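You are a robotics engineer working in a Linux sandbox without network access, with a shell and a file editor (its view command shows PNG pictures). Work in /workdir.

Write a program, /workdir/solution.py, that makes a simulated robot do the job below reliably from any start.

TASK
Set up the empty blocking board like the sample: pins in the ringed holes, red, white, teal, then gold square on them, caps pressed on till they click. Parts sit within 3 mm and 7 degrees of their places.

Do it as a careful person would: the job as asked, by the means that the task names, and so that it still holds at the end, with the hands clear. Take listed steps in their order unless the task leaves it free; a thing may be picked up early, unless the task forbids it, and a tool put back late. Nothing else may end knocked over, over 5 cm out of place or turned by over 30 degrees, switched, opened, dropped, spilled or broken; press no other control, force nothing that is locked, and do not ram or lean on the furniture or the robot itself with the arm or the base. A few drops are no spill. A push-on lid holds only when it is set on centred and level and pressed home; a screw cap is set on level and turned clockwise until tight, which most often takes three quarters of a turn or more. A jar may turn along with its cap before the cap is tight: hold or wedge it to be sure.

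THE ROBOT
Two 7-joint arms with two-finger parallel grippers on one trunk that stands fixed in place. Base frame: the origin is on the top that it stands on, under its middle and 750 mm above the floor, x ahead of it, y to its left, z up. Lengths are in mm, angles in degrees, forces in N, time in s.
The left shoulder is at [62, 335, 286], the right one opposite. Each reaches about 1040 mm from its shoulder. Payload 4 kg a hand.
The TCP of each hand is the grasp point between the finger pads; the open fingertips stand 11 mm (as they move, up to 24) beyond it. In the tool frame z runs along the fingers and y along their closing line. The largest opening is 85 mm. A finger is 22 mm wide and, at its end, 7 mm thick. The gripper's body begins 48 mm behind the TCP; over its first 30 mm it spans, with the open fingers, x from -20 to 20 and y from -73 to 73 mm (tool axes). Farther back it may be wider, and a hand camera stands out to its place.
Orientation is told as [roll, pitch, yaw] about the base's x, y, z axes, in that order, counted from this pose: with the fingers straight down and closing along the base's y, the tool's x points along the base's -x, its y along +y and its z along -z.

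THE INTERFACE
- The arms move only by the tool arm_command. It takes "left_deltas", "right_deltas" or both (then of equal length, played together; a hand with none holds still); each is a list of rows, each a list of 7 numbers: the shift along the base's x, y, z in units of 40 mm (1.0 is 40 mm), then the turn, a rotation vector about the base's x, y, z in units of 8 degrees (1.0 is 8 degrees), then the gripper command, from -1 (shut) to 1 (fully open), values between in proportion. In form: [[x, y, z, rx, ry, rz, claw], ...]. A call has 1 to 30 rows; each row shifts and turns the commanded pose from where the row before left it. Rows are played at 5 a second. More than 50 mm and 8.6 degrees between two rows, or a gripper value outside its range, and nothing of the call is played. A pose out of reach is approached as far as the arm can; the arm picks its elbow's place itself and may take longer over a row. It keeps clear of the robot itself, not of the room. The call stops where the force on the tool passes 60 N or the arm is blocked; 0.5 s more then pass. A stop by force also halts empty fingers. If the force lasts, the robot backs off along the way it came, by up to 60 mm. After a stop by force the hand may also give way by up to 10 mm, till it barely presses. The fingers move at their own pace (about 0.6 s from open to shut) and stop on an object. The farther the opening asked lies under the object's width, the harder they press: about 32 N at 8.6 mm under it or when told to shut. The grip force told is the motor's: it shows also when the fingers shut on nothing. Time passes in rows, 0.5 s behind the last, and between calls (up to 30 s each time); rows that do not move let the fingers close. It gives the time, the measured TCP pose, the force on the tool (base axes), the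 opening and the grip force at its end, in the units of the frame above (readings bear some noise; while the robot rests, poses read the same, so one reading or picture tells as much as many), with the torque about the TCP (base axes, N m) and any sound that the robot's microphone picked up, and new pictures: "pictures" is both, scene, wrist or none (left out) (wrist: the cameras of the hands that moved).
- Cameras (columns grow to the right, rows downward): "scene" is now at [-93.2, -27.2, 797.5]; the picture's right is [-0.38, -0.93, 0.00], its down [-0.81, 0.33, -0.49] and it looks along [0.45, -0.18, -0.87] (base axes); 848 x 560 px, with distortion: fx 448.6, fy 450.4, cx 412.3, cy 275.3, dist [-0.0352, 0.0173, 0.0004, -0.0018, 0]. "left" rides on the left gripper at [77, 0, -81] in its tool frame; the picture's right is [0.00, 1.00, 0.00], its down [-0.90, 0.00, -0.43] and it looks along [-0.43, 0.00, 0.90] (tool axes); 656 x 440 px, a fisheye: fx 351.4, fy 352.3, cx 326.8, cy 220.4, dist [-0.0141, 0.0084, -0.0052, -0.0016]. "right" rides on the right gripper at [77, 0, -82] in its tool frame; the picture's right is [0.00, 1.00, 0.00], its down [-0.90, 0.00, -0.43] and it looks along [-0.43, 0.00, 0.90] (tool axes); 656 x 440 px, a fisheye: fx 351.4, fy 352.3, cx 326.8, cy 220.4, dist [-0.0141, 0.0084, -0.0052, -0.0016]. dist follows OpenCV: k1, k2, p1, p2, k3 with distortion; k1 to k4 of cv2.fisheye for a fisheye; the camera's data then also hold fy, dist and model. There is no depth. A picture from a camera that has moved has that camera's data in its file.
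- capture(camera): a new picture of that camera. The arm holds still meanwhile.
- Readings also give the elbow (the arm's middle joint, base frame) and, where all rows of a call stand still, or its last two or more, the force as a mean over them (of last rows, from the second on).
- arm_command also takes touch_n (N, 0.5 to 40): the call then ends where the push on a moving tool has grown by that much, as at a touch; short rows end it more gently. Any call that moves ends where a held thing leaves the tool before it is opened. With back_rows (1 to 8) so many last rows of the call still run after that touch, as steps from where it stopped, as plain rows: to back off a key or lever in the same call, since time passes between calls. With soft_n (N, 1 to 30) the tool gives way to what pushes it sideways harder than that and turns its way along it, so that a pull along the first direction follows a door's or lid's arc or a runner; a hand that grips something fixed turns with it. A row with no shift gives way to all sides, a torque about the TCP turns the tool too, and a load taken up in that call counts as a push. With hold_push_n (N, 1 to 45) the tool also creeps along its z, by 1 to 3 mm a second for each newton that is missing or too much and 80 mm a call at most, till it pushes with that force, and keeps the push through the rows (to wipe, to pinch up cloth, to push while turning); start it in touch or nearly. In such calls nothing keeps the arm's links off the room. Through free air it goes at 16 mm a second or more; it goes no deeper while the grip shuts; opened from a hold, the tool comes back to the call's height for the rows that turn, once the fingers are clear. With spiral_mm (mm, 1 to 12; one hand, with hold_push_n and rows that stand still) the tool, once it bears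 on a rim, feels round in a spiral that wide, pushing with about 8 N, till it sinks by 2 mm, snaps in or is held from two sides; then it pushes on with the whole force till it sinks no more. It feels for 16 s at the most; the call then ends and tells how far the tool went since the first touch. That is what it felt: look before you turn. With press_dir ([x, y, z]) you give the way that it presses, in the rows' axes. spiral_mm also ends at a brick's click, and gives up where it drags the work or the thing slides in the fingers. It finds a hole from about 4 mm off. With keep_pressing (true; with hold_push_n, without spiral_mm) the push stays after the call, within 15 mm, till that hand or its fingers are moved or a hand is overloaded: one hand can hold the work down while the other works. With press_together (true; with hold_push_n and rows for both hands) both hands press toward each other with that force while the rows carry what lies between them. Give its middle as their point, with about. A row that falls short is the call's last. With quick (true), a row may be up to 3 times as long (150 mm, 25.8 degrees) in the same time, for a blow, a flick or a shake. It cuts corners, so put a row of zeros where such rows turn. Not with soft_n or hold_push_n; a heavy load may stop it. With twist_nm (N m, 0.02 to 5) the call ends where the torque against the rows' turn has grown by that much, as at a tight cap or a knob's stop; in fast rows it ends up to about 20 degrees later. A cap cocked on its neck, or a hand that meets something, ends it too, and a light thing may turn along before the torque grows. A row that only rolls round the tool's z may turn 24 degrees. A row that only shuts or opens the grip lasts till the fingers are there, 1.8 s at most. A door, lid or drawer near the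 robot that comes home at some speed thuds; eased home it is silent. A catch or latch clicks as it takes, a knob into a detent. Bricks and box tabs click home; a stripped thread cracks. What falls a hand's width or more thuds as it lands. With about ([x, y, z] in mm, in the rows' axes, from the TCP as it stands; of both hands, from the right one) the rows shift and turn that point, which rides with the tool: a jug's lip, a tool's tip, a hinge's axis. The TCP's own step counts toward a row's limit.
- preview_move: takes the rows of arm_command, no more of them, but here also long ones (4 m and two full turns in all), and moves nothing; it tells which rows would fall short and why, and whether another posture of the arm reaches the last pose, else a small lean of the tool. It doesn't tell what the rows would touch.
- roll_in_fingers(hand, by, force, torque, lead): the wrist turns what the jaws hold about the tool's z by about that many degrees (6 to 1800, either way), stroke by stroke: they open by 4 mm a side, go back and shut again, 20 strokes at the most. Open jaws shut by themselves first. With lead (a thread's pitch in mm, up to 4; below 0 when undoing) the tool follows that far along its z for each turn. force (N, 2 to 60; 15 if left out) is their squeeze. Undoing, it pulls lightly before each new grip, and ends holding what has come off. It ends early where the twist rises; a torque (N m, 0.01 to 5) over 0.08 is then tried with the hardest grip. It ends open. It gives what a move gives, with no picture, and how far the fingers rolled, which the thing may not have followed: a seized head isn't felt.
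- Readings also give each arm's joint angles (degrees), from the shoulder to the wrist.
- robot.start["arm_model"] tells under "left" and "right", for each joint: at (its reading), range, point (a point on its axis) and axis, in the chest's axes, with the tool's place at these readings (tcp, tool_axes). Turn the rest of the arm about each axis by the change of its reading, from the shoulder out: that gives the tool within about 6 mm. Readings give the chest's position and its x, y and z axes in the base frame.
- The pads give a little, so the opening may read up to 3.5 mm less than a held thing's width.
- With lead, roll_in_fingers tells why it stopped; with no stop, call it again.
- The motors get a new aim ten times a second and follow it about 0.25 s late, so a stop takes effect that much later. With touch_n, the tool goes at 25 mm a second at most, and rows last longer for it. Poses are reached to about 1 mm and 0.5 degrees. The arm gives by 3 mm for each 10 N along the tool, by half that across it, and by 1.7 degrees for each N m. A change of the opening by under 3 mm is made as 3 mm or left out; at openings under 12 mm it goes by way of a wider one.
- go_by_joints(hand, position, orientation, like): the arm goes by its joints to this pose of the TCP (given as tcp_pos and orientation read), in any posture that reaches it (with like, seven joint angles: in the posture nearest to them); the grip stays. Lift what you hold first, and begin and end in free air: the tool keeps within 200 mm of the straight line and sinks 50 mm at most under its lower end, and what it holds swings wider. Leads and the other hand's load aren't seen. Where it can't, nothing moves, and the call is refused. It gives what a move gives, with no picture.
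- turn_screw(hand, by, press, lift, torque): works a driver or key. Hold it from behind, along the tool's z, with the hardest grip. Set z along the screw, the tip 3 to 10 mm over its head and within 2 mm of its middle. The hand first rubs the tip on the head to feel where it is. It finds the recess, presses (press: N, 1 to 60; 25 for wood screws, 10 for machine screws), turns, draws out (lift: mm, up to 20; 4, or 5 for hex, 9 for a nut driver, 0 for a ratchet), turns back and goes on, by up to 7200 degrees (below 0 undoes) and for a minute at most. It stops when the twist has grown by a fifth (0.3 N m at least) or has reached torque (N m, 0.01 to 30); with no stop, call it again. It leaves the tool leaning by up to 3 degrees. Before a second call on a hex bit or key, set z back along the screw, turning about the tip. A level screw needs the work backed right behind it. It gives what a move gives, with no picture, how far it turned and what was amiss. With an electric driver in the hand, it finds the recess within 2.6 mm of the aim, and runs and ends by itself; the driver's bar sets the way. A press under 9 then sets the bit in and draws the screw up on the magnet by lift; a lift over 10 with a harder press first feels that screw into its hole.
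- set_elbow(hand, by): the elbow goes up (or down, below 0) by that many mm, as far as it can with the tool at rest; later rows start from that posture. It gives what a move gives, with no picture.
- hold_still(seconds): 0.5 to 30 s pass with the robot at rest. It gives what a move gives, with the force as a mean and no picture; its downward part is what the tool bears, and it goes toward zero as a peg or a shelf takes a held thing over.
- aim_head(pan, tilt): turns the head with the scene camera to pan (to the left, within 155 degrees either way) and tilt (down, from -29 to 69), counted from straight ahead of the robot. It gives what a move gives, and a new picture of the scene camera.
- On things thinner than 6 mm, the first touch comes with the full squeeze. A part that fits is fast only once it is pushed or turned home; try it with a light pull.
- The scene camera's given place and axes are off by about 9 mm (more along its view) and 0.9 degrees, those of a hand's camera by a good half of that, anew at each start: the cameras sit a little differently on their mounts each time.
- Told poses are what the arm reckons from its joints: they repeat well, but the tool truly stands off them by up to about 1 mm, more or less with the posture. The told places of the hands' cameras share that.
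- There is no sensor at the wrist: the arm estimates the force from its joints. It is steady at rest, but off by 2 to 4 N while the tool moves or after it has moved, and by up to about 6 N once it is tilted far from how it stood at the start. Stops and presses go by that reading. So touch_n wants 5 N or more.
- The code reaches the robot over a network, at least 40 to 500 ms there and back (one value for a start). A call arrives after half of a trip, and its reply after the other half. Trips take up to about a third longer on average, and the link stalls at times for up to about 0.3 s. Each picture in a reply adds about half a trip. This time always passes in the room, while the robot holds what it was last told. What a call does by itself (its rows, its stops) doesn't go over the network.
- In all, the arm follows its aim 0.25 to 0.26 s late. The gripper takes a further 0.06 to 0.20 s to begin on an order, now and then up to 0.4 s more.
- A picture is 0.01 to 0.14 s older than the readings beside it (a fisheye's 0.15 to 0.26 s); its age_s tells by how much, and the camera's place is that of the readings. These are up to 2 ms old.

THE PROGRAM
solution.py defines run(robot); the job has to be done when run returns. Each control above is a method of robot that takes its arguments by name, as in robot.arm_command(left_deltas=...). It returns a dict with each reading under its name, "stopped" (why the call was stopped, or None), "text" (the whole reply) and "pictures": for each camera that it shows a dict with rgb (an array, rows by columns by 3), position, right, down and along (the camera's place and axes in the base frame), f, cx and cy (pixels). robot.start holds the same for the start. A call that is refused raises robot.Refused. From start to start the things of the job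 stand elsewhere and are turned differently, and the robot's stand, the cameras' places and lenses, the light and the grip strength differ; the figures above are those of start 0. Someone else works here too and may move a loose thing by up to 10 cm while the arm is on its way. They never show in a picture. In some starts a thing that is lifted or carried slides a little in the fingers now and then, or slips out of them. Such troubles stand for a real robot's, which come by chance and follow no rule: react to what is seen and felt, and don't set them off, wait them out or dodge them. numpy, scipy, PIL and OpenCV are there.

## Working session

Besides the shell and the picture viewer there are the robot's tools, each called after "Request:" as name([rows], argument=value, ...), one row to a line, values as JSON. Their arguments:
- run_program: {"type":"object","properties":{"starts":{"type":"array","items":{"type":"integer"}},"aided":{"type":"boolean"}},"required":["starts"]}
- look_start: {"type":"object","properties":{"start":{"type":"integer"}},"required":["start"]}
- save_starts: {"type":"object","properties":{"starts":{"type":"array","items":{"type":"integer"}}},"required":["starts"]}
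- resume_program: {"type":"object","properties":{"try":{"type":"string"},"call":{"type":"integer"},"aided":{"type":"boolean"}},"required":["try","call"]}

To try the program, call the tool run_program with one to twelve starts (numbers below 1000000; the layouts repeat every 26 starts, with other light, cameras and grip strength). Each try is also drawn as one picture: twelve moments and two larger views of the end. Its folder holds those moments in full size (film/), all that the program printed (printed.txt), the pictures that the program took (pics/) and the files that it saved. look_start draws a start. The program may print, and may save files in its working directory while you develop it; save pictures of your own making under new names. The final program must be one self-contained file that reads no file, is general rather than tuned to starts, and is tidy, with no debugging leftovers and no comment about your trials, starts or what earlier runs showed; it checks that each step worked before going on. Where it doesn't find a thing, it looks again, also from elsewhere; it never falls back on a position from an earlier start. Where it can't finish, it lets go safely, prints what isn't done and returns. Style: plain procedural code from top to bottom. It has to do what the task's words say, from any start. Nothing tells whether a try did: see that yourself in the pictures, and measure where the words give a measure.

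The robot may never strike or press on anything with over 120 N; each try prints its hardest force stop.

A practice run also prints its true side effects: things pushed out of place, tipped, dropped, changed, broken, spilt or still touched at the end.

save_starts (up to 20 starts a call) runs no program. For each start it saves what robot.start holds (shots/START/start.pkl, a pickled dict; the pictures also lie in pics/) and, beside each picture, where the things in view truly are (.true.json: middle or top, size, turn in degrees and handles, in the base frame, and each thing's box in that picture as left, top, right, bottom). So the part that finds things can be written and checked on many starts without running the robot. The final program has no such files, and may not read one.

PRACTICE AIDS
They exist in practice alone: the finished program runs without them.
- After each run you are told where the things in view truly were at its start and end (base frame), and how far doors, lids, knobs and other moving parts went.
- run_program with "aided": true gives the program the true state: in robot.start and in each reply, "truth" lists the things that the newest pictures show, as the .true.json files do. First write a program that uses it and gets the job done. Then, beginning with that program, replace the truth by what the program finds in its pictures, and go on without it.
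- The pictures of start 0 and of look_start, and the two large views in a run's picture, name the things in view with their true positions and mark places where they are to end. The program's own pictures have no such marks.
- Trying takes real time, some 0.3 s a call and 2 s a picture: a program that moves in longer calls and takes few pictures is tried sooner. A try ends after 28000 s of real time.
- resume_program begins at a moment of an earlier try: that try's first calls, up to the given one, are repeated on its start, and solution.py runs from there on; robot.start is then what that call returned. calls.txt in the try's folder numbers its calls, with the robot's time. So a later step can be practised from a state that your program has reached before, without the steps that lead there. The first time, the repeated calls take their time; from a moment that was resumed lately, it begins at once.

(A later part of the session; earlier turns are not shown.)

View /tmp/a.png

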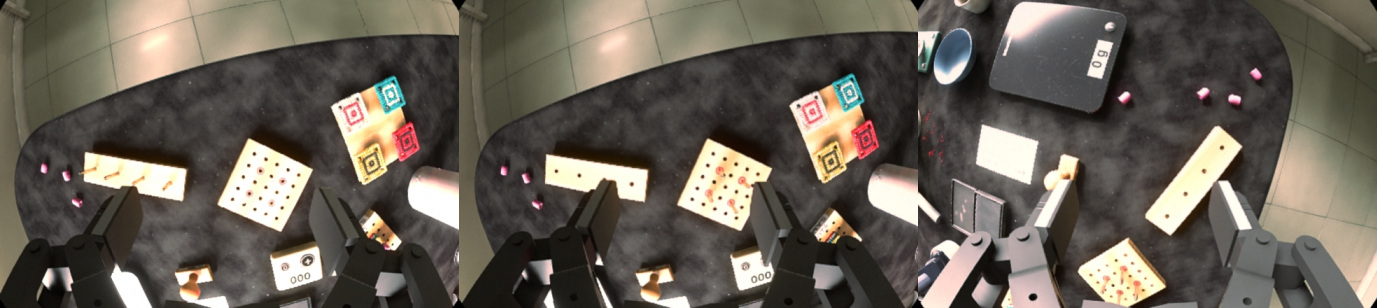

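```bash
cd /workdir && ls && wc -l src/*.py && cat mk.sh && cat src/a_geom.py src/m_motion.py
```

```text
cam0.py
dbg.py
dev.py
e1.py
e2.py
e3.py
e4.py
ed.py
full.py
inhand.py
lg.py
lib0.py
mk.sh
mont.py
old
pics
pr.sh
runs
shots
show.py
solution.py
src
start0
summ.py
t1.py
t2.py
t3.py
t4.py
t5.py
t6.py
t7.py
t8.py
t9.py
tsq.py
  171 src/a_geom.py
  101 src/b_board.py
   82 src/c_rack.py
  100 src/d_square.py
   85 src/e_cap.py
  250 src/m_motion.py
  168 src/n_look.py
   43 src/p_pins.py
  107 src/q_squares.py
  234 src/r_caps.py
   54 src/s_run.py
 1395 total
#!/bin/bash
# mk.sh exp.py : library + debug helpers + experiment
cat /workdir/src/[a-y]_*.py /workdir/dbg.py "$1" > /workdir/solution.py
"""Set up the blocking board: four pins, four granny squares, four caps."""
import cv2
import numpy as np
from scipy import ndimage
from scipy.optimize import least_squares
from scipy.spatial.transform import Rotation

# Sizes of the parts, in mm.
BOARD_TOP, BOARD_HALF, PITCH, HOLE_R = 22.0, 55.0, 19.0, 3.2
GRID = np.array([(i, j) for i in range(-2, 3) for j in range(-2, 3)]) * PITCH
CORNERS = np.array([(1, 1), (-1, 1), (-1, -1), (1, -1)]) * PITCH

DOWN = np.diag([-1.0, 1.0, -1.0])
UP = np.array([0.0, 0.0, 1.0])
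TABLE_GREY = np.array([55.0, 51.0, 49.0])
S = {}


# ---------------------------------------------------------------- geometry

def turn(vector):
    """Rotation matrix of a rotation vector in degrees."""
    return Rotation.from_rotvec(np.radians(vector)).as_matrix()


def turn_between(start, end):
    return np.degrees(Rotation.from_matrix(end @ start.T).as_rotvec())


def tool_axes(attitude):
    """Tool axes of (roll, pitch, yaw); a positive pitch raises the camera, a negative one lowers it."""
    return Rotation.from_euler('xyz', attitude, degrees=True).as_matrix() @ DOWN


def heading(yaw):
    return np.array([np.cos(np.radians(yaw)), np.sin(np.radians(yaw)), 0.0])


def bearing(vector):
    return np.degrees(np.arctan2(vector[1], vector[0]))


def wrap(angle, period=360.0):
    return (angle + period / 2) % period - period / 2


def unit(vector):
    return vector / np.linalg.norm(vector, axis=-1, keepdims=True)


def placed(frame, local, up=0.0):
    """Base points of plane points in a level frame (x, y, z, yaw)."""
    local = np.asarray(local, float)
    return (np.asarray(frame[:3]) + local[..., :1] * heading(frame[3])
            + local[..., 1:2] * heading(frame[3] + 90) + up * UP)


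def mesh(half_u, half_v, step):
    u, v = np.meshgrid(np.arange(-half_u, half_u + 1e-6, step), np.arange(-half_v, half_v + 1e-6, step))
    return np.stack([u, v], -1)


def circle(count):
    a = np.arange(count) * 2 * np.pi / count
    return np.stack([np.cos(a), np.sin(a)], -1)


# ----------------------------------------------------------------- cameras

def mounted(picture, fix):
    """The picture's camera, with the error of its mount (shift, turn) taken out."""
    axes = np.array([picture['right'], picture['down'], picture['along']], float)
    u, _, vt = np.linalg.svd(axes)
    axes = u @ vt
    return dict(picture, eye=picture['position'] + fix[:3] @ axes, axes=turn(fix[3:]) @ axes, told=picture)


def project(cam, points):
    q = (points - cam['eye']) @ cam['axes'].T
    k = cam['dist']
    if cam['model'] == 'fisheye':
        r = np.hypot(q[..., 0], q[..., 1]) + 1e-9
        t = np.minimum(np.arctan2(r, q[..., 2]), 1.45)
        t2 = t * t
        s = t * (1 + t2 * (k[0] + t2 * (k[1] + t2 * (k[2] + t2 * k[3])))) / r
        x, y = q[..., 0] * s, q[..., 1] * s
    else:
        depth = np.maximum(q[..., 2], 1.0)
        a, b = q[..., 0] / depth, q[..., 1] / depth
        r2 = np.minimum(a * a + b * b, 2.0)
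        s = 1 + r2 * (k[0] + r2 * (k[1] + r2 * k[4]))
        x = a * s + 2 * k[2] * a * b + k[3] * (r2 + 2 * a * a)
        y = b * s + k[2] * (r2 + 2 * b * b) + 2 * k[3] * a * b
    return np.stack([cam['f'] * x + cam['cx'], cam['fy'] * y + cam['cy']], -1)


def rays(cam, pixels):
    """Unit directions, in the base frame, of pixels."""
    pixels = np.asarray(pixels, float)
    matrix = np.array([[cam['f'], 0, cam['cx']], [0, cam['fy'], cam['cy']], [0, 0, 1.0]])
    undo = cv2.fisheye.undistortPoints if cam['model'] == 'fisheye' else cv2.undistortPoints
    flat = undo(pixels.reshape(-1, 1, 2), matrix, np.asarray(cam['dist'], float)).reshape(-1, 2)
    return unit(np.c_[flat, np.ones(len(flat))] @ cam['axes']).reshape(pixels.shape[:-1] + (3,))


def on_level(cam, pixels, z):
    d = rays(cam, pixels)
    return cam['eye'] + d * ((z - cam['eye'][2]) / np.minimum(d[..., 2:], -1e-3))


def sample(image, pixels):
    """Image values at pixel positions; NaN outside the picture."""
    flat = pixels.reshape(-1, 2).astype(np.float32)
    count = len(flat)
    flat = np.vstack([flat, np.zeros((-count % 512, 2), np.float32)]).reshape(-1, 512, 2)
    values = cv2.remap(np.asarray(image, np.float32), flat, None, cv2.INTER_LINEAR,
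                       borderMode=cv2.BORDER_CONSTANT, borderValue=(np.nan,) * 4)
    return values.reshape((-1,) + image.shape[2:])[:count].reshape(pixels.shape[:-1] + image.shape[2:])


def colours_at(cam, points):
    return sample(cam['rgb'], project(cam, points))


def hidden_by_hand(cam, pixels):
    """Whether the fingers may cover these pixels of the hand camera."""
    spread = 1.2 * pixels[..., 1] + 2 * cam['opening'] - 260
    return (pixels[..., 1] > 235) & (np.abs(pixels[..., 0] - cam['cx']) < spread + 25)


def tone_curves(cam):
    """Curves for the three colours that give the table, as this picture shows it, one fixed grey."""
    pixels = project(cam, placed([430, -150, 0, 0], mesh(180, 250, 6)))
    rgb = sample(cam['rgb'], pixels)
    rgb = rgb[np.isfinite(rgb[..., 0]) & ((cam['model'] != 'fisheye') | (pixels[..., 1] < 235))]
    low, high = np.percentile(rgb.sum(1), [10, 40])
    table = rgb[(rgb.sum(1) >= low) & (rgb.sum(1) <= high)].mean(0)
    gains = TABLE_GREY / table * table[1] / TABLE_GREY[1]
    gamma = np.log(TABLE_GREY[1] / 255) / np.log(table[1] / 255)
    levels = np.stack([np.interp(np.arange(256), [0, 170, 255], [0, min(170 * gain, 240), 255]) for gain in gains], -1)
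    return np.round(255 * (levels / 255) ** gamma).astype(np.uint8)[None]


def toned(picture, curves):
    return dict(picture, rgb=cv2.LUT(np.ascontiguousarray(picture['rgb'], np.uint8), curves))


def disc_mean(image, outer, inner=-1.0):
    n = int(np.ceil(outer))
    r = np.linalg.norm(mesh(n, n, 1), axis=-1)
    kernel = ((r <= outer) & (r > inner)).astype(np.float32)
    return cv2.filter2D(image, -1, kernel / kernel.sum())


def peaks(score, least, apart):
    """Rows and columns of the local maxima above a level, the highest first."""
    top = (score >= ndimage.maximum_filter(score, apart)) & (score > least)
    rows, cols = np.nonzero(top)
    order = np.argsort(-score[rows, cols])
    return rows[order], cols[order]


def steepest(profiles, offsets):
    """Where along each profile (last axis) the value rises fastest, and how fast per mm."""
    slope = np.nan_to_num(np.gradient(profiles, offsets, axis=-1))
    slope = np.maximum(ndimage.gaussian_filter1d(slope, 1.0, axis=-1), 0)
    best = slope.max(-1)
    near = np.abs(np.arange(len(offsets)) - slope.argmax(-1)[..., None]) <= 5
    weight = np.maximum(slope - 0.5 * best[..., None], 0) * near + 1e-9
    whole = np.isfinite(profiles).all(-1)
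    return (weight * offsets).sum(-1) / weight.sum(-1), best * whole


# ------------------------------------------------------------------ motion

SHOULDER, WRIST = np.array([62.0, -335.0, 286.0]), 310.0
EYE, SIGHT = np.array([77.0, 0.0, -82.0]), np.array([-0.43, 0.0, 0.9])
TALLEST = 80.0
HANG = {None: 25.0, 'pin': 68.0, 'square': 32.0, 'cap': 28.0}    # how far hand and load reach under the TCP
HELD_WIDTHS = {'pin': (3.5, 9.0), 'square': (50.0, 62.0), 'cap': (11.0, 19.0)}


class Missed(Exception):
    """A step did not come out as it should."""


class Stuck(Missed):
    """The arm can't get there from its present posture."""


def stance(yaw, pitch=0.0, roll=0.0):
    """An attitude, with its yaw inside the span that the wrist turns through."""
    return np.array([roll, pitch, (yaw - 10.0) % 360 + 10.0])


def azimuth(place):
    return bearing(place[:2] - SHOULDER[:2])


def strain(place, attitude):
    """How far the wrist is turned from the middle of its span, 1 at its ends."""
    return abs(attitude[2] - azimuth(place) - 180) / 180


def within_reach(place, attitude):
    return 265 < np.linalg.norm(place - WRIST * tool_axes(attitude)[:, 2] - SHOULDER) < 724


def heard(reply):
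    """Keep a reply's readings."""
    roll, pitch, yaw = reply['right_orientation']
    before = S['attitude'][2]
    S['at'] = np.array(reply['right_tcp_pos'], float)
    S['attitude'] = np.array([roll, pitch, before + wrap(yaw - before)])
    S['axes'] = tool_axes(S['attitude'])
    S['force'] = np.array(reply['right_force'], float)
    S['joints'] = reply['right_joint angles']
    S['width'] = reply['right_gripper_width']
    S['sounds'] += reply.get('heard') or ''
    return reply


def forget_aim():
    S['aim'] = (S['at'], S['attitude'])


def rows_between(start, end, claw, pace, spin):
    shift, swing = end[0] - start[0], end[1] - start[1]
    span = np.hypot(swing[1], abs(swing[0]) + abs(swing[2]))
    count = int(max(np.ceil(np.linalg.norm(shift) / pace), np.ceil(span / spin)))
    axes = [tool_axes(start[1] + swing * k / max(count, 1)) for k in range(count + 1)]
    return [[*map(float, shift / count / 40), *map(float, turn_between(a, b) / 8), claw]
            for a, b in zip(axes, axes[1:])]


def rows_through(poses, pace, spin):
    return [row for a, b in zip(poses, poses[1:]) for row in rows_between(a, b, S['claw'], pace, spin)]


def still(count):
    return [[0.0] * 6 + [S['claw']]] * count


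def play(rows, **options):
    """Play rows on the working arm, under half a turn in each call; gives why it stopped, or None."""
    for first in range(0, len(rows), 21):
        reply = heard(S['robot'].arm_command(right_deltas=rows[first:first + 21], **options))
        if reply['stopped']:
            forget_aim()
            if S['held']:
                check_held()
            return reply['stopped']
    return None


def still_held():
    """Whether the jaws still hold what they took."""
    if S['held'] and not HELD_WIDTHS[S['held']][0] < S['width'] < HELD_WIDTHS[S['held']][1]:
        S.update(held=None, lost=S['at'])
    return S['held'] is not None


def check_held():
    thing = S['held']
    if not still_held():
        raise Missed(f'the {thing} is not in the hand')


def arrived(place, attitude):
    return np.linalg.norm(S['at'] - place) < 6 and np.abs(S['attitude'] - attitude).max() < 3


def path(poses, pace=40.0, rest=0):
    """Go through poses (place, attitude), pace mm a row at most, then rest for some rows."""
    place, attitude = poses[-1]
    for stops in (poses, poses[-1:]):
        if play(rows_through([S['aim']] + stops, pace, 8.2) + still(rest)):
            raise Missed('the arm was stopped on its way')
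        if arrived(place, attitude):
            settled = 0.4 * (rest >= 2)
            S['aim'] = (place + settled * (S['at'] - place), attitude + settled * (S['attitude'] - attitude))
            return
        forget_aim()
        if np.linalg.norm(S['at'] - place) > 30 or np.linalg.norm(S['force']) > 9:
            break
    raise Stuck('the arm fell short')


def move(place, attitude=None, **options):
    path([(np.array(place, float), S['aim'][1] if attitude is None else attitude)], **options)


def feel(place, force, pace):
    """Go straight toward a place; True if the tool met something on the way."""
    start, attitude = S['aim']
    end = S['aim'] = (np.array(place, float), attitude)
    stopped = play(rows_through([(start, attitude), end], pace, 8.2), touch_n=force)
    if stopped and 'as much as was asked' in stopped:
        way = unit(end[0] - start)
        S['aim'] = (start + way * ((S['at'] - start) @ way), attitude)
    return stopped is not None


def thread(mouth, attitude, sink, step):
    """Lower the held thing until its point is sink mm under a mouth, lifting it and trying beside that after a miss."""
    for offset in np.vstack([np.zeros((2, 2)), step * circle(6), 2 * step * circle(12)]):
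        place, _ = holding_at(mouth + np.r_[offset, 0], attitude, S['point'])
        move(place + 4 * UP, attitude, pace=20, rest=3)
        met = feel(place - sink * UP, 6, 2.0)
        print('thread', offset, met, S['at'][2] - place[2])
        if not met or S['at'][2] < place[2] - 0.7 * sink:
            return
        if S['at'][2] > place[2] + 3:
            break
        move(np.r_[S['aim'][0][:2], place[2] + 4], pace=10)
    raise Missed(f"the {S['held']} did not go into its place")


def clear_height():
    """The TCP's height at which the hand and its load pass over everything."""
    return TALLEST + 10 + HANG[S['held']]


def rise(more=0.0):
    place = S['aim'][0]
    if place[2] < clear_height() + more - 1:
        move([place[0], place[1], clear_height() + more], pace=20)


def route(start, end):
    """Poses that lead up, across and down to a pose, as low as the arm's reach allows."""
    for extra in (0, 40, 80, 140, 0):
        a, b = [(np.r_[place[:2], max(place[2], clear_height() + extra)], attitude) for place, attitude in (start, end)]
        if all(within_reach(a[0] + t * (b[0] - a[0]), a[1] + t * (b[1] - a[1])) for t in np.linspace(0, 1, 15)):
            break
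    return [a, b, end]


def lift_elbow():
    if abs(S['joints'][2]) > 30:
        heard(S['robot'].set_elbow(hand='right', by=250))


def travel(place, attitude, rest=3):
    lift_elbow()
    path(route(S['aim'], (place, attitude)), rest=rest)


def reachable(poses):
    """Whether the arm can go on to these poses, one after the other."""
    stops = [S['aim']]
    for pose in poses:
        stops += route(stops[-1], pose)
    pace, spin = 150.0, 30.0
    while len(rows_through(stops, pace, spin)) > 30:
        pace, spin = 1.3 * pace, 1.3 * spin
    reply = S['robot'].preview_move(right_deltas=rows_through(stops, pace, spin))
    return 'would fall short' not in reply['text']


def alike(a, b):
    return np.linalg.norm(a[0] - b[0]) < 8 and np.abs(a[1] - b[1]).max() < 7


def best_plan(plans):
    """The poses of the cheapest of some plans (cost, poses) that the arm can follow and that has not failed before."""
    plans = sorted(plans, key=lambda plan: plan[0] + 4 * sum(alike(plan[1][0], pose) for pose in S['failed']))
    usable = [poses for _, poses in plans if all(within_reach(*pose) for pose in poses)][:14]
    lift_elbow()
    for poses in usable:
        if reachable(poses):
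            return poses
    raise Stuck('no way was found to reach the place')


def close_in(pose, what):
    """Lower the open fingers round a thing."""
    if feel(pose[0], 8, 6) and S['at'][2] > pose[0][2] + 2:
        S['failed'].append(pose)
        raise Missed(f'the fingers met something beside the {what}')


def take_posture():
    """Bring the working arm, by its joints, over the table with its elbow up and its wrist in mid span."""
    heard(S['robot'].go_by_joints(hand='right', position=[460.0, -230.0, 280.0], orientation=[0.0, 0.0, 150.0],
                                  like=[15.0, 25.0, 0.0, 90.0, 0.0, 65.0, -45.0]))
    S['attitude'] = stance(*S['attitude'][::-1])
    forget_aim()


def set_opening(opening):
    """The opening that the fingers take along with the next rows."""
    S['claw'] = float(np.clip(opening / 42.5 - 1, -1, 1))


def grip(opening):
    set_opening(opening)
    play(still(1))


def tip_reach(opening):
    """How far the fingertips stand beyond the TCP."""
    return np.sqrt(57.5 ** 2 - (opening / 2 - 5.7) ** 2) - 33.0


def hold_point(attitude, width, opening, depth):
    """Where in the tool's frame a thing's middle lies if the fingertips reach depth mm below it."""
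    up = tool_axes(attitude)[2]
    point = np.array([-11 * np.clip(up[0] / 0.707, -1, 1), 0, tip_reach(width)])
    lowest = tip_reach(width) * up[2] - 11 * abs(up[0]) - (opening / 2 + 7) * abs(up[1])
    way = up * [1, 0, 1]
    return point + way * (lowest + depth - point @ up) / (way @ up)


def holding_at(middle, attitude, point):
    """The pose that has a point of the tool's frame at a place."""
    return np.asarray(middle[:3], float) - tool_axes(attitude) @ point, attitude


def raised(pose, by):
    return pose[0] + by * UP, pose[1]
```

```bash
cd /workdir && cat src/n_look.py src/p_pins.py
```

```text
# ------------------------------------------------------------ looking round

LOOKOUTS = ((440, -190, 120), (510, 0, 240), (290, -350, 130), (620, -220, 160), (300, -60, 200))


def look():
    """A picture of the hand camera, with its colour cast and its mount's error taken out."""
    picture = dict(S['robot'].capture(camera='right')['pictures']['right'], opening=S['width'])
    if S['tones'] is None:
        S['tones'] = tone_curves(mounted(picture, S['fix']))
    return mounted(toned(picture, S['tones']), S['fix'])


def viewpoint(target, attitude, height):
    """The pose at a height from which the hand camera has the target in the middle of its picture."""
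    eye, sight = np.array([EYE, SIGHT]) @ tool_axes(attitude).T
    return np.asarray(target[:3], float) - eye + sight * (height + eye[2] - target[2]) / sight[2], attitude


def look_at(target, yaw, pitch=15.0, height=0.0):
    """A picture of a place, from as near to this attitude and height as is safe and within reach."""
    views = []
    for swing in range(-180, 180, 15):
        for tilt in (0, -15, 15, -30):
            for extra in (0, 50, 110):
                pose = viewpoint(target, stance(yaw + swing, pitch + tilt), max(height, clear_height()) + extra)
                if strain(*pose) < 0.85:
                    views.append((abs(swing) / 30 + abs(tilt) / 8 + extra / 15, [pose]))
    travel(*best_plan(views)[0])
    return look()


def lookouts(near=None, recall=False):
    """Pictures from high up, with the places they show: first of a given place, then of all the table.

    With recall, those taken before come first."""
    yield from S['overviews'][-2:] if recall else []
    first = [] if near is None else [(near[0], near[1], azimuth(near) + 180)]
    for x, y, yaw in first + list(LOOKOUTS):
        spot = np.array([x, y, 0.0])
        S['overviews'].append((look_at(spot, yaw, 20.0, 280.0), spot))
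        yield S['overviews'][-1]


def apart(a, b):
    return np.linalg.norm(np.asarray(a)[..., :2] - np.asarray(b)[..., :2], axis=-1)


def seen_over(cam, point, frame, z):
    """How far from a frame's middle the line of sight to a point passes at height z."""
    if frame is None:
        return np.inf
    return apart(cam['eye'] + (point[:3] - cam['eye']) * (z - cam['eye'][2]) / (point[2] - cam['eye'][2]), frame)


def cap_spots(cam, z):
    """Where at height z a picture shows pink patches of a cap's size."""
    spots = [(on_level(cam, pixel, z), area) for pixel, area in cap_blobs(cam)]
    return [spot for spot, area in spots
            if spot[0] > 0 and 40 < area * (np.linalg.norm(spot - cam['eye']) / cam['f']) ** 2 < 650]


def note_sample(cam):
    """The sample is known by its caps, which stand in a square."""
    tops = np.reshape(cap_spots(cam, CAP_SEATED), (-1, 3))
    for row in apart(tops[:, None], tops[None]):
        sides = tops[np.abs(row - 2 * PITCH) < 5]
        if S['sample'] is None and len(sides) == 2 and abs(apart(*sides) - 2.83 * PITCH) < 7:
            S['sample'] = sides.mean(0)


def board_in(cam):
    """Whether a picture shows the board where it stood; its frame is refined on that."""
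    fit = fit_board(cam, S['board'])
    if fit is None or len(fit[1]) < 6 or apart(fit[0], S['board']) > 3 or abs(fit[0][3] - S['board'][3]) > 2.5:
        return False
    for way in np.round(circle(4)):
        beyond = np.r_[placed(fit[0], way * PITCH), fit[0][3]]
        if len(hole_centres(cam, beyond, np.nonzero(GRID @ way > PITCH)[0])[0]) >= 2:
            return False
    S['board'] = fit[0]
    return True


def find_board():
    """Find the board to be set up: at first the one with all its holes open, later the one near its old place."""
    known = S['board']
    for cam, spot in lookouts(known):
        note_sample(cam)
        for count, frame in grid_guesses(cam, spot, 230):
            if known is None and count < 22 or known is not None and apart(frame, known) > 160:
                continue
            frame[:3] = cam['eye'] + (frame[:3] - cam['eye']) * (BOARD_TOP - cam['eye'][2]) / (frame[2] - cam['eye'][2])
            if seen_over(cam, frame, S['sample'], BOARD_TOP) < 70:
                continue
            close = look_at(frame, S['aim'][1][2], 15.0)
            for _, guess in grid_guesses(close, frame, 30)[:1]:
                fit = fit_board(close, guess)
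                if fit is not None and np.ptp(GRID[fit[1]], axis=0).min() == 4 * PITCH:
                    S['board'] = fit[0]
                    if known is not None:
                        S['board'][3] = known[3] + wrap(fit[0][3] - known[3], 90)
                    return
    raise Missed('the board was not found')


def view_board(pose_of):
    """A picture that shows the board where it is known to be, from the pose that pose_of() gives for that place."""
    for _ in range(3):
        travel(*pose_of())
        cam = look()
        if S['held']:
            check_held()
        if board_in(cam):
            return cam
        find_board()
    raise Missed('the board does not show past the hand')


def calibrate():
    """Find the error of the hand camera's mount from views of the empty board."""
    find_board()
    views, side = [], azimuth(S['board'])
    for yaw, pitch, height, aside in ((180, 5, 110, 85), (245, 25, 105, 0), (240, -12, 180, 0), (180, 20, 210, 0),
                                      (180, 5, 110, -85), (110, 38, 105, 0), (110, -15, 105, 0)):
        travel(*viewpoint(S['board'][:3] + aside * heading(side + 90), stance(side + yaw, pitch), height))
        cam = look()
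        for _, guess in grid_guesses(cam, S['board'], 20)[:1]:
            fit = fit_board(cam, guess)
            if fit is not None and len(fit[1]) >= 12:
                views.append((cam['told'], *fit))
    if len(views) < 5:
        raise Missed('the board did not show in enough views')
    fix, board, worst = solve_mount(views)
    print('calibration', fix, board, worst, len(views))
    if worst > 2.0:
        raise Missed('the views of the board disagree')
    S.update(fix=fix, board=board, overviews=[(mounted(cam['told'], fix), spot) for cam, spot in S['overviews']])


def find_rack():
    """Refine the rack's frame on a picture from straight above."""
    known = S['rack']
    for frame in rack_candidates(known):
        for _ in range(2):
            cam = look_at(frame, frame[3] % 180 + 90, 24.0)
            score, guess = rack_guess(cam, frame, 100)
            if score < 0.6:
                break
            aimed, (frame, share) = frame, fit_block(cam, guess, RACK_HALF)
            print('rack', score, frame, share)
            if share > 0.5 and apart(frame, aimed) < 15:
                if known is not None:
                    frame[3] = known[3] + wrap(frame[3] - known[3], 180)
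                S['rack'] = frame
                return
    raise Missed('the rack was not found')


def rack_candidates(known):
    if known is not None:
        yield known
    for cam, spot in lookouts(known, known is None):
        score, frame = rack_guess(cam, spot, 230)
        if score > 0.6:
            yield frame


# ------------------------------------------------------------ setting pins

def take_pin():
    set_opening(30)
    find_rack()
    slot = S['slots'].pop(0)
    S['slots'].append(slot)
    foot = np.r_[placed(S['rack'], SLOTS[slot])[:2], PIN_IN_RACK]
    pose = foot + 66 * UP, stance(S['rack'][3] % 180 + 90)
    travel(*raised(pose, 28))
    close_in(pose, 'pin')
    grip(0)
    S.update(held='pin', point=(foot - S['at']) @ S['axes'] * [1, 0, 1], over=pose[1])
    if not still_held():
        grip(30)
        raise Missed('there was no pin in that place of the rack')
    S['slots'].remove(slot)
    move(pose[0] + 24 * UP, pace=8)


def set_pin():
    if not still_held():
        take_pin()
    attitude = S['over']
    forward = heading(attitude[2])
    cam = view_board(lambda: holding_at(np.r_[(S['board'][:3] - 58 * forward)[:2], PIN_TOP + 12], attitude, S['point']))
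    foot = pin_foot(cam, S['at'] + S['axes'] @ S['point'], forward)
    print('in hand', None if foot is None else (foot - S['at']) @ S['axes'] - S['point'])
    if foot is not None:
        S['point'] = (foot - S['at']) @ S['axes']
    corner = max(S['open'], key=lambda k: placed(S['board'], CORNERS[k]) @ forward)
    mouth = placed(S['board'], CORNERS[corner])
    move(*holding_at(np.r_[mouth[:2], PIN_TOP + 12], attitude, S['point']))
    thread(mouth, attitude, 8, 1.3)
    if not feel(S['aim'][0] - 14 * UP, 6, 2.5):
        raise Missed('the pin met no bottom')
    check_held()
    grip(20)
    S['held'] = None
    S['open'].remove(corner)
    rise()
```

```bash
cd /workdir && cat src/q_squares.py src/r_caps.py src/s_run.py dbg.py full.py
```

```text
# ---------------------------------------------------------- laying squares

def stack_height(level):
    """The height of the underside of the square at this level of the stack."""
    return BOARD_TOP + level * SQUARE_THICK


def square_candidates(colour):
    if colour in S['squares']:
        yield S['squares'][colour]
    for cam, spot in lookouts(S['squares'].get(colour), colour not in S['squares']):
        found = []
        for guess in square_guesses(cam, spot, 230, STAND_TOP + STITCH):
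            if min(seen_over(cam, guess, frame, stack_height(3)) for frame in (S['sample'], S['board'])) > 40:
                frame, quality, name = fit_square(cam, guess)
                if quality > 0.35:
                    S['squares'][name] = frame
                    found += [frame] * (name == colour)
        yield from found


def find_square(colour):
    """The frame of a loose square, at the height of its underside."""
    for guess in square_candidates(colour):
        cam = look_at(guess, S['aim'][1][2], 20.0)
        frame, quality, name = fit_square(cam, guess, True)
        if quality > 0.55 and name == colour and frame[2] < stack_height(2):
            for floor in (0.0, STAND_TOP):
                if abs(frame[2] - STITCH - floor) < 4:
                    frame = fit_square(cam, np.r_[frame[:2], floor + STITCH, frame[3]])[0]
            S['squares'][colour] = frame
            return frame - [0, 0, STITCH, 0]
    raise Missed(f'the {colour} square was not found')


def board_view(attitude, point):
    """The pose from which the camera sees the board past a held square."""
    place, _ = holding_at(np.r_[S['board'][:2], PIN_TOP + 16], attitude, point)
    return place + (45 + attitude[1]) * heading(attitude[2]), attitude


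def take_square(colour, level):
    set_opening(68)
    square = find_square(colour)
    depth = 3.0 if square[2] == STAND_TOP else -1.0
    plans = []
    for pitch in (20, 10, 28, 36, 44, 0):
        for k in range(4):
            attitude = stance(square[3] + 90 * k, pitch)
            point = hold_point(attitude, 2 * SQUARE_HALF, 68, depth)
            pick = holding_at(square, attitude, point)
            for j in range(4):
                over = stance(S['board'][3] + 90 * j, pitch)
                end = holding_at(np.r_[S['board'][:2], stack_height(level)], over, point)
                cost = abs(pitch - 20) / 10 + 3 * strain(*pick) ** 2 + 5 * strain(*end) ** 2 + abs(over[2] - attitude[2]) / 120
                plans.append((cost, [pick, board_view(over, point), end]))
    pick, _, end = best_plan(plans)
    travel(*raised(pick, 22))
    frame, quality, name = fit_square(look(), square + [0, 0, STITCH, 0])
    if quality < 0.35 or name != colour or apart(frame, square) > 4:
        raise Missed(f'the {colour} square no longer lies there')
    close_in(pick, 'square')
    grip(0)
    S.update(held='square', point=(square[:3] - S['at']) @ S['axes'] * [1, 0, 1], over=end[1])
    check_held()
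    move(pick[0] + 20 * UP, pace=10)


def square_with_board():
    """The attitude in which the held square lies square with the board."""
    return stance(S['over'][2] + wrap(S['board'][3] - S['over'][2], 90), S['over'][1])


def stacked(cam, level):
    """Whether a picture shows the right square on the pins, down at its level."""
    meant = np.r_[S['board'][:2], stack_height(level) + STITCH, S['board'][3]]
    frame, quality, name = fit_square(cam, meant, True)
    print('stack', frame - meant, quality, name)
    return quality > 0.35 and name == COLOURS[level] and apart(frame, meant) < 3.5 and abs(frame[2] - meant[2]) < 6


def lay_square(level):
    colour = COLOURS[level]
    if not still_held():
        take_square(colour, level)
    cam = view_board(lambda: board_view(square_with_board(), S['point']))
    attitude = square_with_board()
    meant = np.r_[S['at'] + S['axes'] @ S['point'] + STITCH * UP, S['attitude'][2], 0.0]
    seen, quality, _ = fit_pattern(cam, tilted, meant, np.array([0.3, 0.3, 0.6, 0.8, 2.0]))
    print('in hand', seen - meant, quality)
    if quality > 0.4:
        S['point'] = (seen[:3] - STITCH * UP - S['at']) @ S['axes']
        askew = seen[3] - meant[3]
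        attitude = attitude - [0, 0, askew * np.clip(abs(askew) - 1.5, 0, 1)]
    tops = np.r_[S['board'][:2], PIN_TOP]
    move(*holding_at(tops + 16 * UP, attitude, S['point']))
    thread(tops, attitude, 12, 1.8)
    feel(holding_at(np.r_[tops[:2], stack_height(level) + 1], attitude, S['point'])[0], 6, 4)
    check_held()
    grip(66)
    S['held'] = None
    rise()
    play(still(2))
    if not stacked(look(), level):
        raise Missed(f'the {colour} square does not lie on the pins')


# ------------------------------------------------------------ fitting caps

CAP_GRIP, CAP_OPEN = 10.0, 23.0


def hand_points():
    """Points on the outside of the nearly shut hand and its camera, in the tool's frame."""
    points = []
    for z in np.arange(20, -100, -8.0):
        wide, thick = np.interp(-z, [-24, 27, 70], [21, 45, 67]), np.interp(-z, [0, 30, 70, 90], [12, 22, 24, 45])
        points += [(x, side * wide, z) for x in (-thick, 0, thick) for side in (-1, 1)]
        points += [(side * thick, y * wide, z) for y in (-0.5, 0.5) for side in (-1, 1) if z < 0]
    points += [EYE + [x, y, z] for x in (-22, 0, 22) for y in (-30, -10, 10, 30) for z in (-20, 20)]
    return np.array(points)


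def is_table(rgb):
    return (rgb.max(-1) < 125) & (np.ptp(rgb, axis=-1) < 0.2 * rgb.max(-1) + 7)


def crowding(poses):
    """For each pose, how many points of the hand lie where no picture has shown free air."""
    points = np.array([place + hand_points() @ tool_axes(attitude).T for place, attitude in poses])
    taken = points[..., 2] < TALLEST + 4
    known = np.zeros_like(taken)
    for cam in [cam for cam, _ in S['overviews'][-3:]] + S['views'][-3:]:
        pixels = project(cam, points)
        rgb = sample(cam['rgb'], pixels)
        shown = np.isfinite(rgb[..., 0]) & ~hidden_by_hand(cam, pixels)
        known |= shown
        taken &= ~(shown & (is_table(np.nan_to_num(rgb)) | (pinkness(np.nan_to_num(rgb)) > 0)))
    for frame, half in ((S['rack'], RACK_HALF), (S['board'], np.array([BOARD_HALF] * 2))):
        over = within(frame, points, half + 12)
        taken = np.where(over, within(frame, points, half) & (points[..., 2] < frame[2]), taken & known)
    taken |= within(S['board'], points, np.array([31.0, 31.0])) & (points[..., 2] < TALLEST + 2)
    return taken.sum(-1)


def within(frame, points, half):
    local = (points - frame[:3]) @ np.array([heading(frame[3]), heading(frame[3] + 90)]).T
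    return (np.abs(local) < half).all(-1)


def pin_tops():
    return placed(S['board'], CORNERS, PIN_TOP - BOARD_TOP)


def loose_caps(cam):
    """Where a picture shows caps that are not on a pin."""
    return [spot for spot in cap_spots(cam, CAP_R)
            if 150 < apart(spot, SHOULDER) < 830 and seen_over(cam, spot, S['sample'], CAP_SEATED) > 48
            and seen_over(cam, spot, pin_tops(), CAP_SEATED).min() > 10]


def cap_candidates():
    yield from list(S['caps'])
    for cam, _ in lookouts(S['lost']):
        S['caps'] = sorted(loose_caps(cam), key=lambda spot: apart(spot, S['rack']))
        yield from list(S['caps'])


def forget_cap(spot):
    S['caps'] = [other for other in S['caps'] if apart(other, spot) > 12]


def find_cap():
    """The middle of a loose cap and the way its closed end points."""
    for guess in cap_candidates():
        forget_cap(guess)
        yaw = azimuth(guess) + 180 + np.clip(S['aim'][1][2] - azimuth(guess) - 180, -70, 70)
        cams, pixels = [], []
        for pitch in (28.0, 0.0):
            cam = look_at(guess, yaw, pitch)
            spots = [spot for spot in loose_caps(cam) if seen_over(cam, spot, guess, guess[2]) < 25]
            if not spots:
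                break
            spot = min(spots, key=lambda spot: seen_over(cam, spot, guess, guess[2]))
            cams.append(cam)
            pixels.append(project(cam, spot))
            guess, yaw = on_level(cam, pixels[-1], guess[2]), S['aim'][1][2]
        else:
            S['views'] += cams
            cap = measure_cap(cams, crossing(cams, pixels))
            if cap is not None:
                S['caps'].insert(0, cap[0])
                return cap
    raise Missed('no loose cap was found')


def pink_at(cam, middle):
    """Whether a picture shows a cap's colour round a point."""
    patch = sample(cam['rgb'], project(cam, middle) + mesh(4, 4, 1) * cam['f'] / np.linalg.norm(middle - cam['eye']))
    r, g, b = np.moveaxis(np.nan_to_num(patch), -1, 0)
    return ((r > 1.2 * g + 8) & (b > 0.85 * g) | (np.minimum(r, b) > g + 4) & (g > 140)).mean() > 0.4


def regrasp_pose(middle, yaw):
    """The pose that takes a lying cap slantwise from behind its closed end, so that a quarter turn stands it up."""
    attitude = stance(yaw + 180, -45)
    return holding_at(middle, attitude, hold_point(attitude, 2 * CAP_R, CAP_OPEN, 6.0))


def grasp_cap(pose, middle):
    travel(*raised(pose, 20))
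    if not pink_at(look(), middle):
        raise Missed('the cap no longer lies there')
    close_in(pose, 'cap')
    grip(CAP_GRIP)
    S.update(held='cap', point=(middle - S['at']) @ S['axes'] * [1, 0, 1], slantwise=pose[1][1] < -40)
    check_held()
    forget_cap(middle)
    move(pose[0] + 16 * UP, pace=8)


def lay_on_rack(middle, yaw):
    """Move a cap onto the rack, turned so that it can be taken slantwise. Gives its new place."""
    rest = np.r_[S['rack'][:2], RACK_TOP + CAP_R]
    ways = azimuth(rest) + np.array([-110, -125, -95, -140, 110, 125, 95, 140])
    poses = [regrasp_pose(rest, way) for way in ways]
    costs = crowding(poses) + 0.1 * np.arange(len(ways)) + [100 * (not within_reach(*pose)) for pose in poses]
    way = ways[np.argmin(costs)]
    plans = []
    for flip in (0, 180):
        for pitch in (0, 10, -10, 20, -20, 30, -30):
            for roll in (0, 5, -5, 10, -10):
                attitude = stance(yaw + flip, pitch, roll)
                point = hold_point(attitude, 2 * CAP_R, CAP_OPEN, 5.7)
                pick = holding_at(middle - heading(yaw), attitude, point)
                end = holding_at(rest - heading(way), stance(way + flip, pitch), point)
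                plans.append((abs(pitch) / 12 + abs(roll) / 4 + 3 * strain(*pick) ** 4, [pick, raised(pick, 95), end]))
    crowded = crowding([plan[1][0] for plan in plans])
    pick, _, end = best_plan([(cost + count, poses) for (cost, poses), count in zip(plans, crowded)])
    S['over'] = end[1]
    grasp_cap(pick, middle)
    return put_on_rack()


def put_on_rack():
    """Lay the held cap on a free part of the rack. Gives its place."""
    for _ in range(3):
        rests = placed(S['rack'], [(0, 0), (-45, 0), (45, 0)], CAP_R)
        travel(*raised(holding_at(rests[0], S['over'], S['point']), 70))
        cam = look()
        check_held()
        score, frame = rack_guess(cam, S['rack'], 60)
        print('rack score', score, frame - S['rack'])
        free = [rest for rest in rests if not any(pink_at(cam, rest + way * 8) for way in np.c_[circle(4), np.zeros(4)])]
        if score > 0.4 and apart(frame, S['rack']) < 10 and free:
            end = holding_at(free[0], S['over'], S['point'])
            path([raised(end, 30), raised(end, 8)], pace=25)
            feel(end[0] - 2 * UP, 5, 2.5)
            grip(CAP_OPEN)
            S['held'] = None
            S['caps'].insert(0, free[0])
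            move(S['aim'][0] + 22 * UP, pace=11)
            return free[0]
        find_rack()
    raise Missed('there is no place on the rack for the cap')


def take_cap():
    """Get a cap into the hand, slantwise."""
    if S['held']:
        middle = put_on_rack()
    else:
        set_opening(CAP_OPEN)
        middle = lay_on_rack(*find_cap())
    for _ in range(3):
        pose = viewpoint(middle, stance(azimuth(middle) + 70, 15), 62.0)
        path([raised(pose, 8), pose], rest=3)
        cam = look()
        S['views'].append(cam)
        cap = measure_cap([cam], middle)
        if cap is None:
            raise Missed('the cap did not stay on the rack')
        pose = regrasp_pose(*cap)
        if within_reach(*pose) and strain(*pose) < 0.85 and crowding([pose])[0] < 2:
            grasp_cap(pose, cap[0])
            return
        middle = lay_on_rack(*cap)
    raise Missed('the cap does not lie the right way')


def cap_attitude():
    return stance(azimuth(S['board']) + 100, 45)


def mount_cap():
    """Set a cap on the bare pin that is farthest ahead of the hand."""
    if not (still_held() and S['slantwise']):
        take_cap()
    attitude = cap_attitude()
    forward = heading(attitude[2])
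    cam = view_board(lambda: holding_at(np.r_[(S['board'][:3] - 62 * forward)[:2], TALLEST + 24], attitude, S['point']))
    middle = S['at'] + S['axes'] @ S['point']
    outline = cap_outline(cam, middle)
    if outline is not None:
        x, misfit = fit_cap([cam], [outline], lambda x: (np.r_[x[:2], middle[2]], UP), [middle[:2]])[0]
        print('in hand', (np.r_[x[:2], middle[2]] - middle) @ np.array([forward, np.cross(UP, forward)]).T, x[2:], misfit)
        if misfit < 0.6:
            S['point'] = (np.r_[x[:2], middle[2]] - S['at']) @ S['axes']
    corner = max(S['bare'], key=lambda k: pin_tops()[k] @ forward)
    mouth = pin_tops()[corner] + CAP_HALF * UP
    move(*holding_at(mouth + 22 * UP, attitude, S['point']))
    S['sounds'] = ''
    thread(mouth, attitude, 5, 1.3)
    feel(S['aim'][0] - 7 * UP, 5, 1.5)
    print('left', (S['at'] + S['axes'] @ S['point'])[2] - CAP_SEATED, S['sounds'])
    check_held()
    grip(CAP_OPEN)
    S['held'] = None
    S['bare'].remove(corner)
    S['clicked'][corner] = 'snap' in S['sounds']
    rise()
    return corner


def press_cap(corner):
    """Press a cap home with the shut fingertips."""
    set_opening(0)
    top = np.r_[pin_tops()[corner][:2], CAP_SEATED + CAP_HALF + tip_reach(0)]
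    travel(top + 10 * UP, stance(cap_attitude()[2]), rest=1)
    for force in (10, 20, 32):
        S['sounds'] = ''
        touched = feel(top - (4 + 0.4 * force) * UP, force, 1.2)
        S['clicked'][corner] |= 'snap' in S['sounds']
        print('press', force, touched, S['at'][2] - top[2], S['sounds'])
        if S['clicked'][corner] or not touched:
            break
    rise()
    if not S['clicked'][corner]:
        raise Missed('a cap did not click')


# ----------------------------------------------------------------- the job

def park_other_arm(robot):
    place, attitude = np.array(robot.start['left_tcp_pos'], float), np.array(robot.start['left_orientation'], float)
    swing = -bearing(place - SHOULDER * [1, -1, 1])
    end = np.array([420.0, 335.0, 340.0]), attitude + [0, 0, swing]
    robot.arm_command(left_deltas=rows_between((place, attitude), end, 1.0, 40.0, 8.0))


def get_clear(miss):
    """Lift the hand over everything, whatever state it is in, and unwind an arm that is stuck."""
    stuck = isinstance(miss, Stuck)
    for _ in range(3):
        try:
            rise(60 * stuck)
            break
        except Missed:
            stuck = True
            forget_aim()
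    if stuck:
        take_posture()


def persist(step, *details):
    """Do a step, and again after each miss."""
    for left in range(5, -1, -1):
        try:
            return step(*details)
        except Missed as miss:
            if not left:
                raise
            print(f'Trying again: {miss}.')
            get_clear(miss)


def run(robot):
    S.update(robot=robot, fix=np.zeros(6), tones=None, claw=1.0, attitude=np.zeros(3), sounds='', held=None, lost=None,
             board=None, rack=None, sample=None, views=[], overviews=[], slots=[0, 1, 2, 3], open=[0, 1, 2, 3], squares={},
             caps=[], failed=[], bare=[0, 1, 2, 3], clicked=[False] * 4)
    scene = robot.start['pictures']['scene']
    note_sample(mounted(toned(scene, tone_curves(mounted(scene, S['fix']))), S['fix']))
    park_other_arm(robot)
    take_posture()
    persist(calibrate)
    for _ in range(4):
        persist(set_pin)
    for level in range(4):
        persist(lay_square, level)
    for _ in range(4):
        persist(press_cap, persist(mount_cap))
    look_at(S['board'], S['aim'][1][2], 20.0, 160.0)
    print('Done.')


import pickle, time, sys, traceback
np.set_printoptions(precision=2, suppress=True, linewidth=170)
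LOG = []
TRACE = open('trace.txt', 'w')
import builtins
def print(*a, **k):
    builtins.print(*a, file=TRACE, flush=True)
    if str(a[0]).startswith(('Trying', 'Done', 'Not done', 'real', 'Traceback')): builtins.print(*a)
class Logged:
    def __init__(self, robot):
        self.r = robot; self.start = robot.start; self.Refused = robot.Refused; self.n = 0
    def __getattr__(self, name):
        def call(**kw):
            who = [f.name for f in traceback.extract_stack()[:-1] if f.name not in ('call', 'play', 'path', 'move', 'run', '<module>', 'persist', 'inner', '_run_code', '_run_module_as_main', 'run_path', '_run_module_code')][-3:]
            r = getattr(self.r, name)(**kw); self.n += 1
            e = dict(n=self.n, name=name, who=who, reply={k: v for k, v in r.items() if k not in ('pictures',)}, fix=S.get('fix'), at=S.get('at'), axes=S.get('axes'),
                     state={k: (np.array(v) if isinstance(v, np.ndarray) else v) for k, v in S.items() if k in ('board', 'rack', 'held', 'point', 'sample', 'aim')})
            if r.get('pictures'):
                e['pics'] = {c: dict(p, rgb=cv2.imencode('.png', p['rgb'])[1]) for c, p in r['pictures'].items()}
            LOG.append(e)
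            if name == 'preview_move':
                if 'would fall short' in r['text']: print('  #%d preview' % self.n, '/'.join(who), r['text'][:260].replace('\n', ' '))
            elif name == 'capture':
                print('  #%d capture' % self.n, '/'.join(who))
            elif 'right_tcp_pos' in r:
                print('  #%d' % self.n, '/'.join(who), 't', r['time_s'], r['right_tcp_pos'], r['right_orientation'], 'F', r['right_force'], 'w', r['right_gripper_width'], r['right_grasp_force'],
                      'J', [round(j) for j in r['right_joint angles']], (r['stopped'] or '')[:90], r.get('heard') or '', r['text'][-300:] if 'spiral_mm' in kw else '')
            return r
        return call
def dump():
    pickle.dump(LOG, open('log.pkl', 'wb'))
def logged(job):
    def inner(robot):
        t = time.time()
        try:
            job(Logged(robot))
        except Exception:
            print(traceback.format_exc()[-700:].join(['Traceback ', '']))
        finally:
            dump(); print('real', round(time.time() - t))
    return inner
run = logged(run)
```

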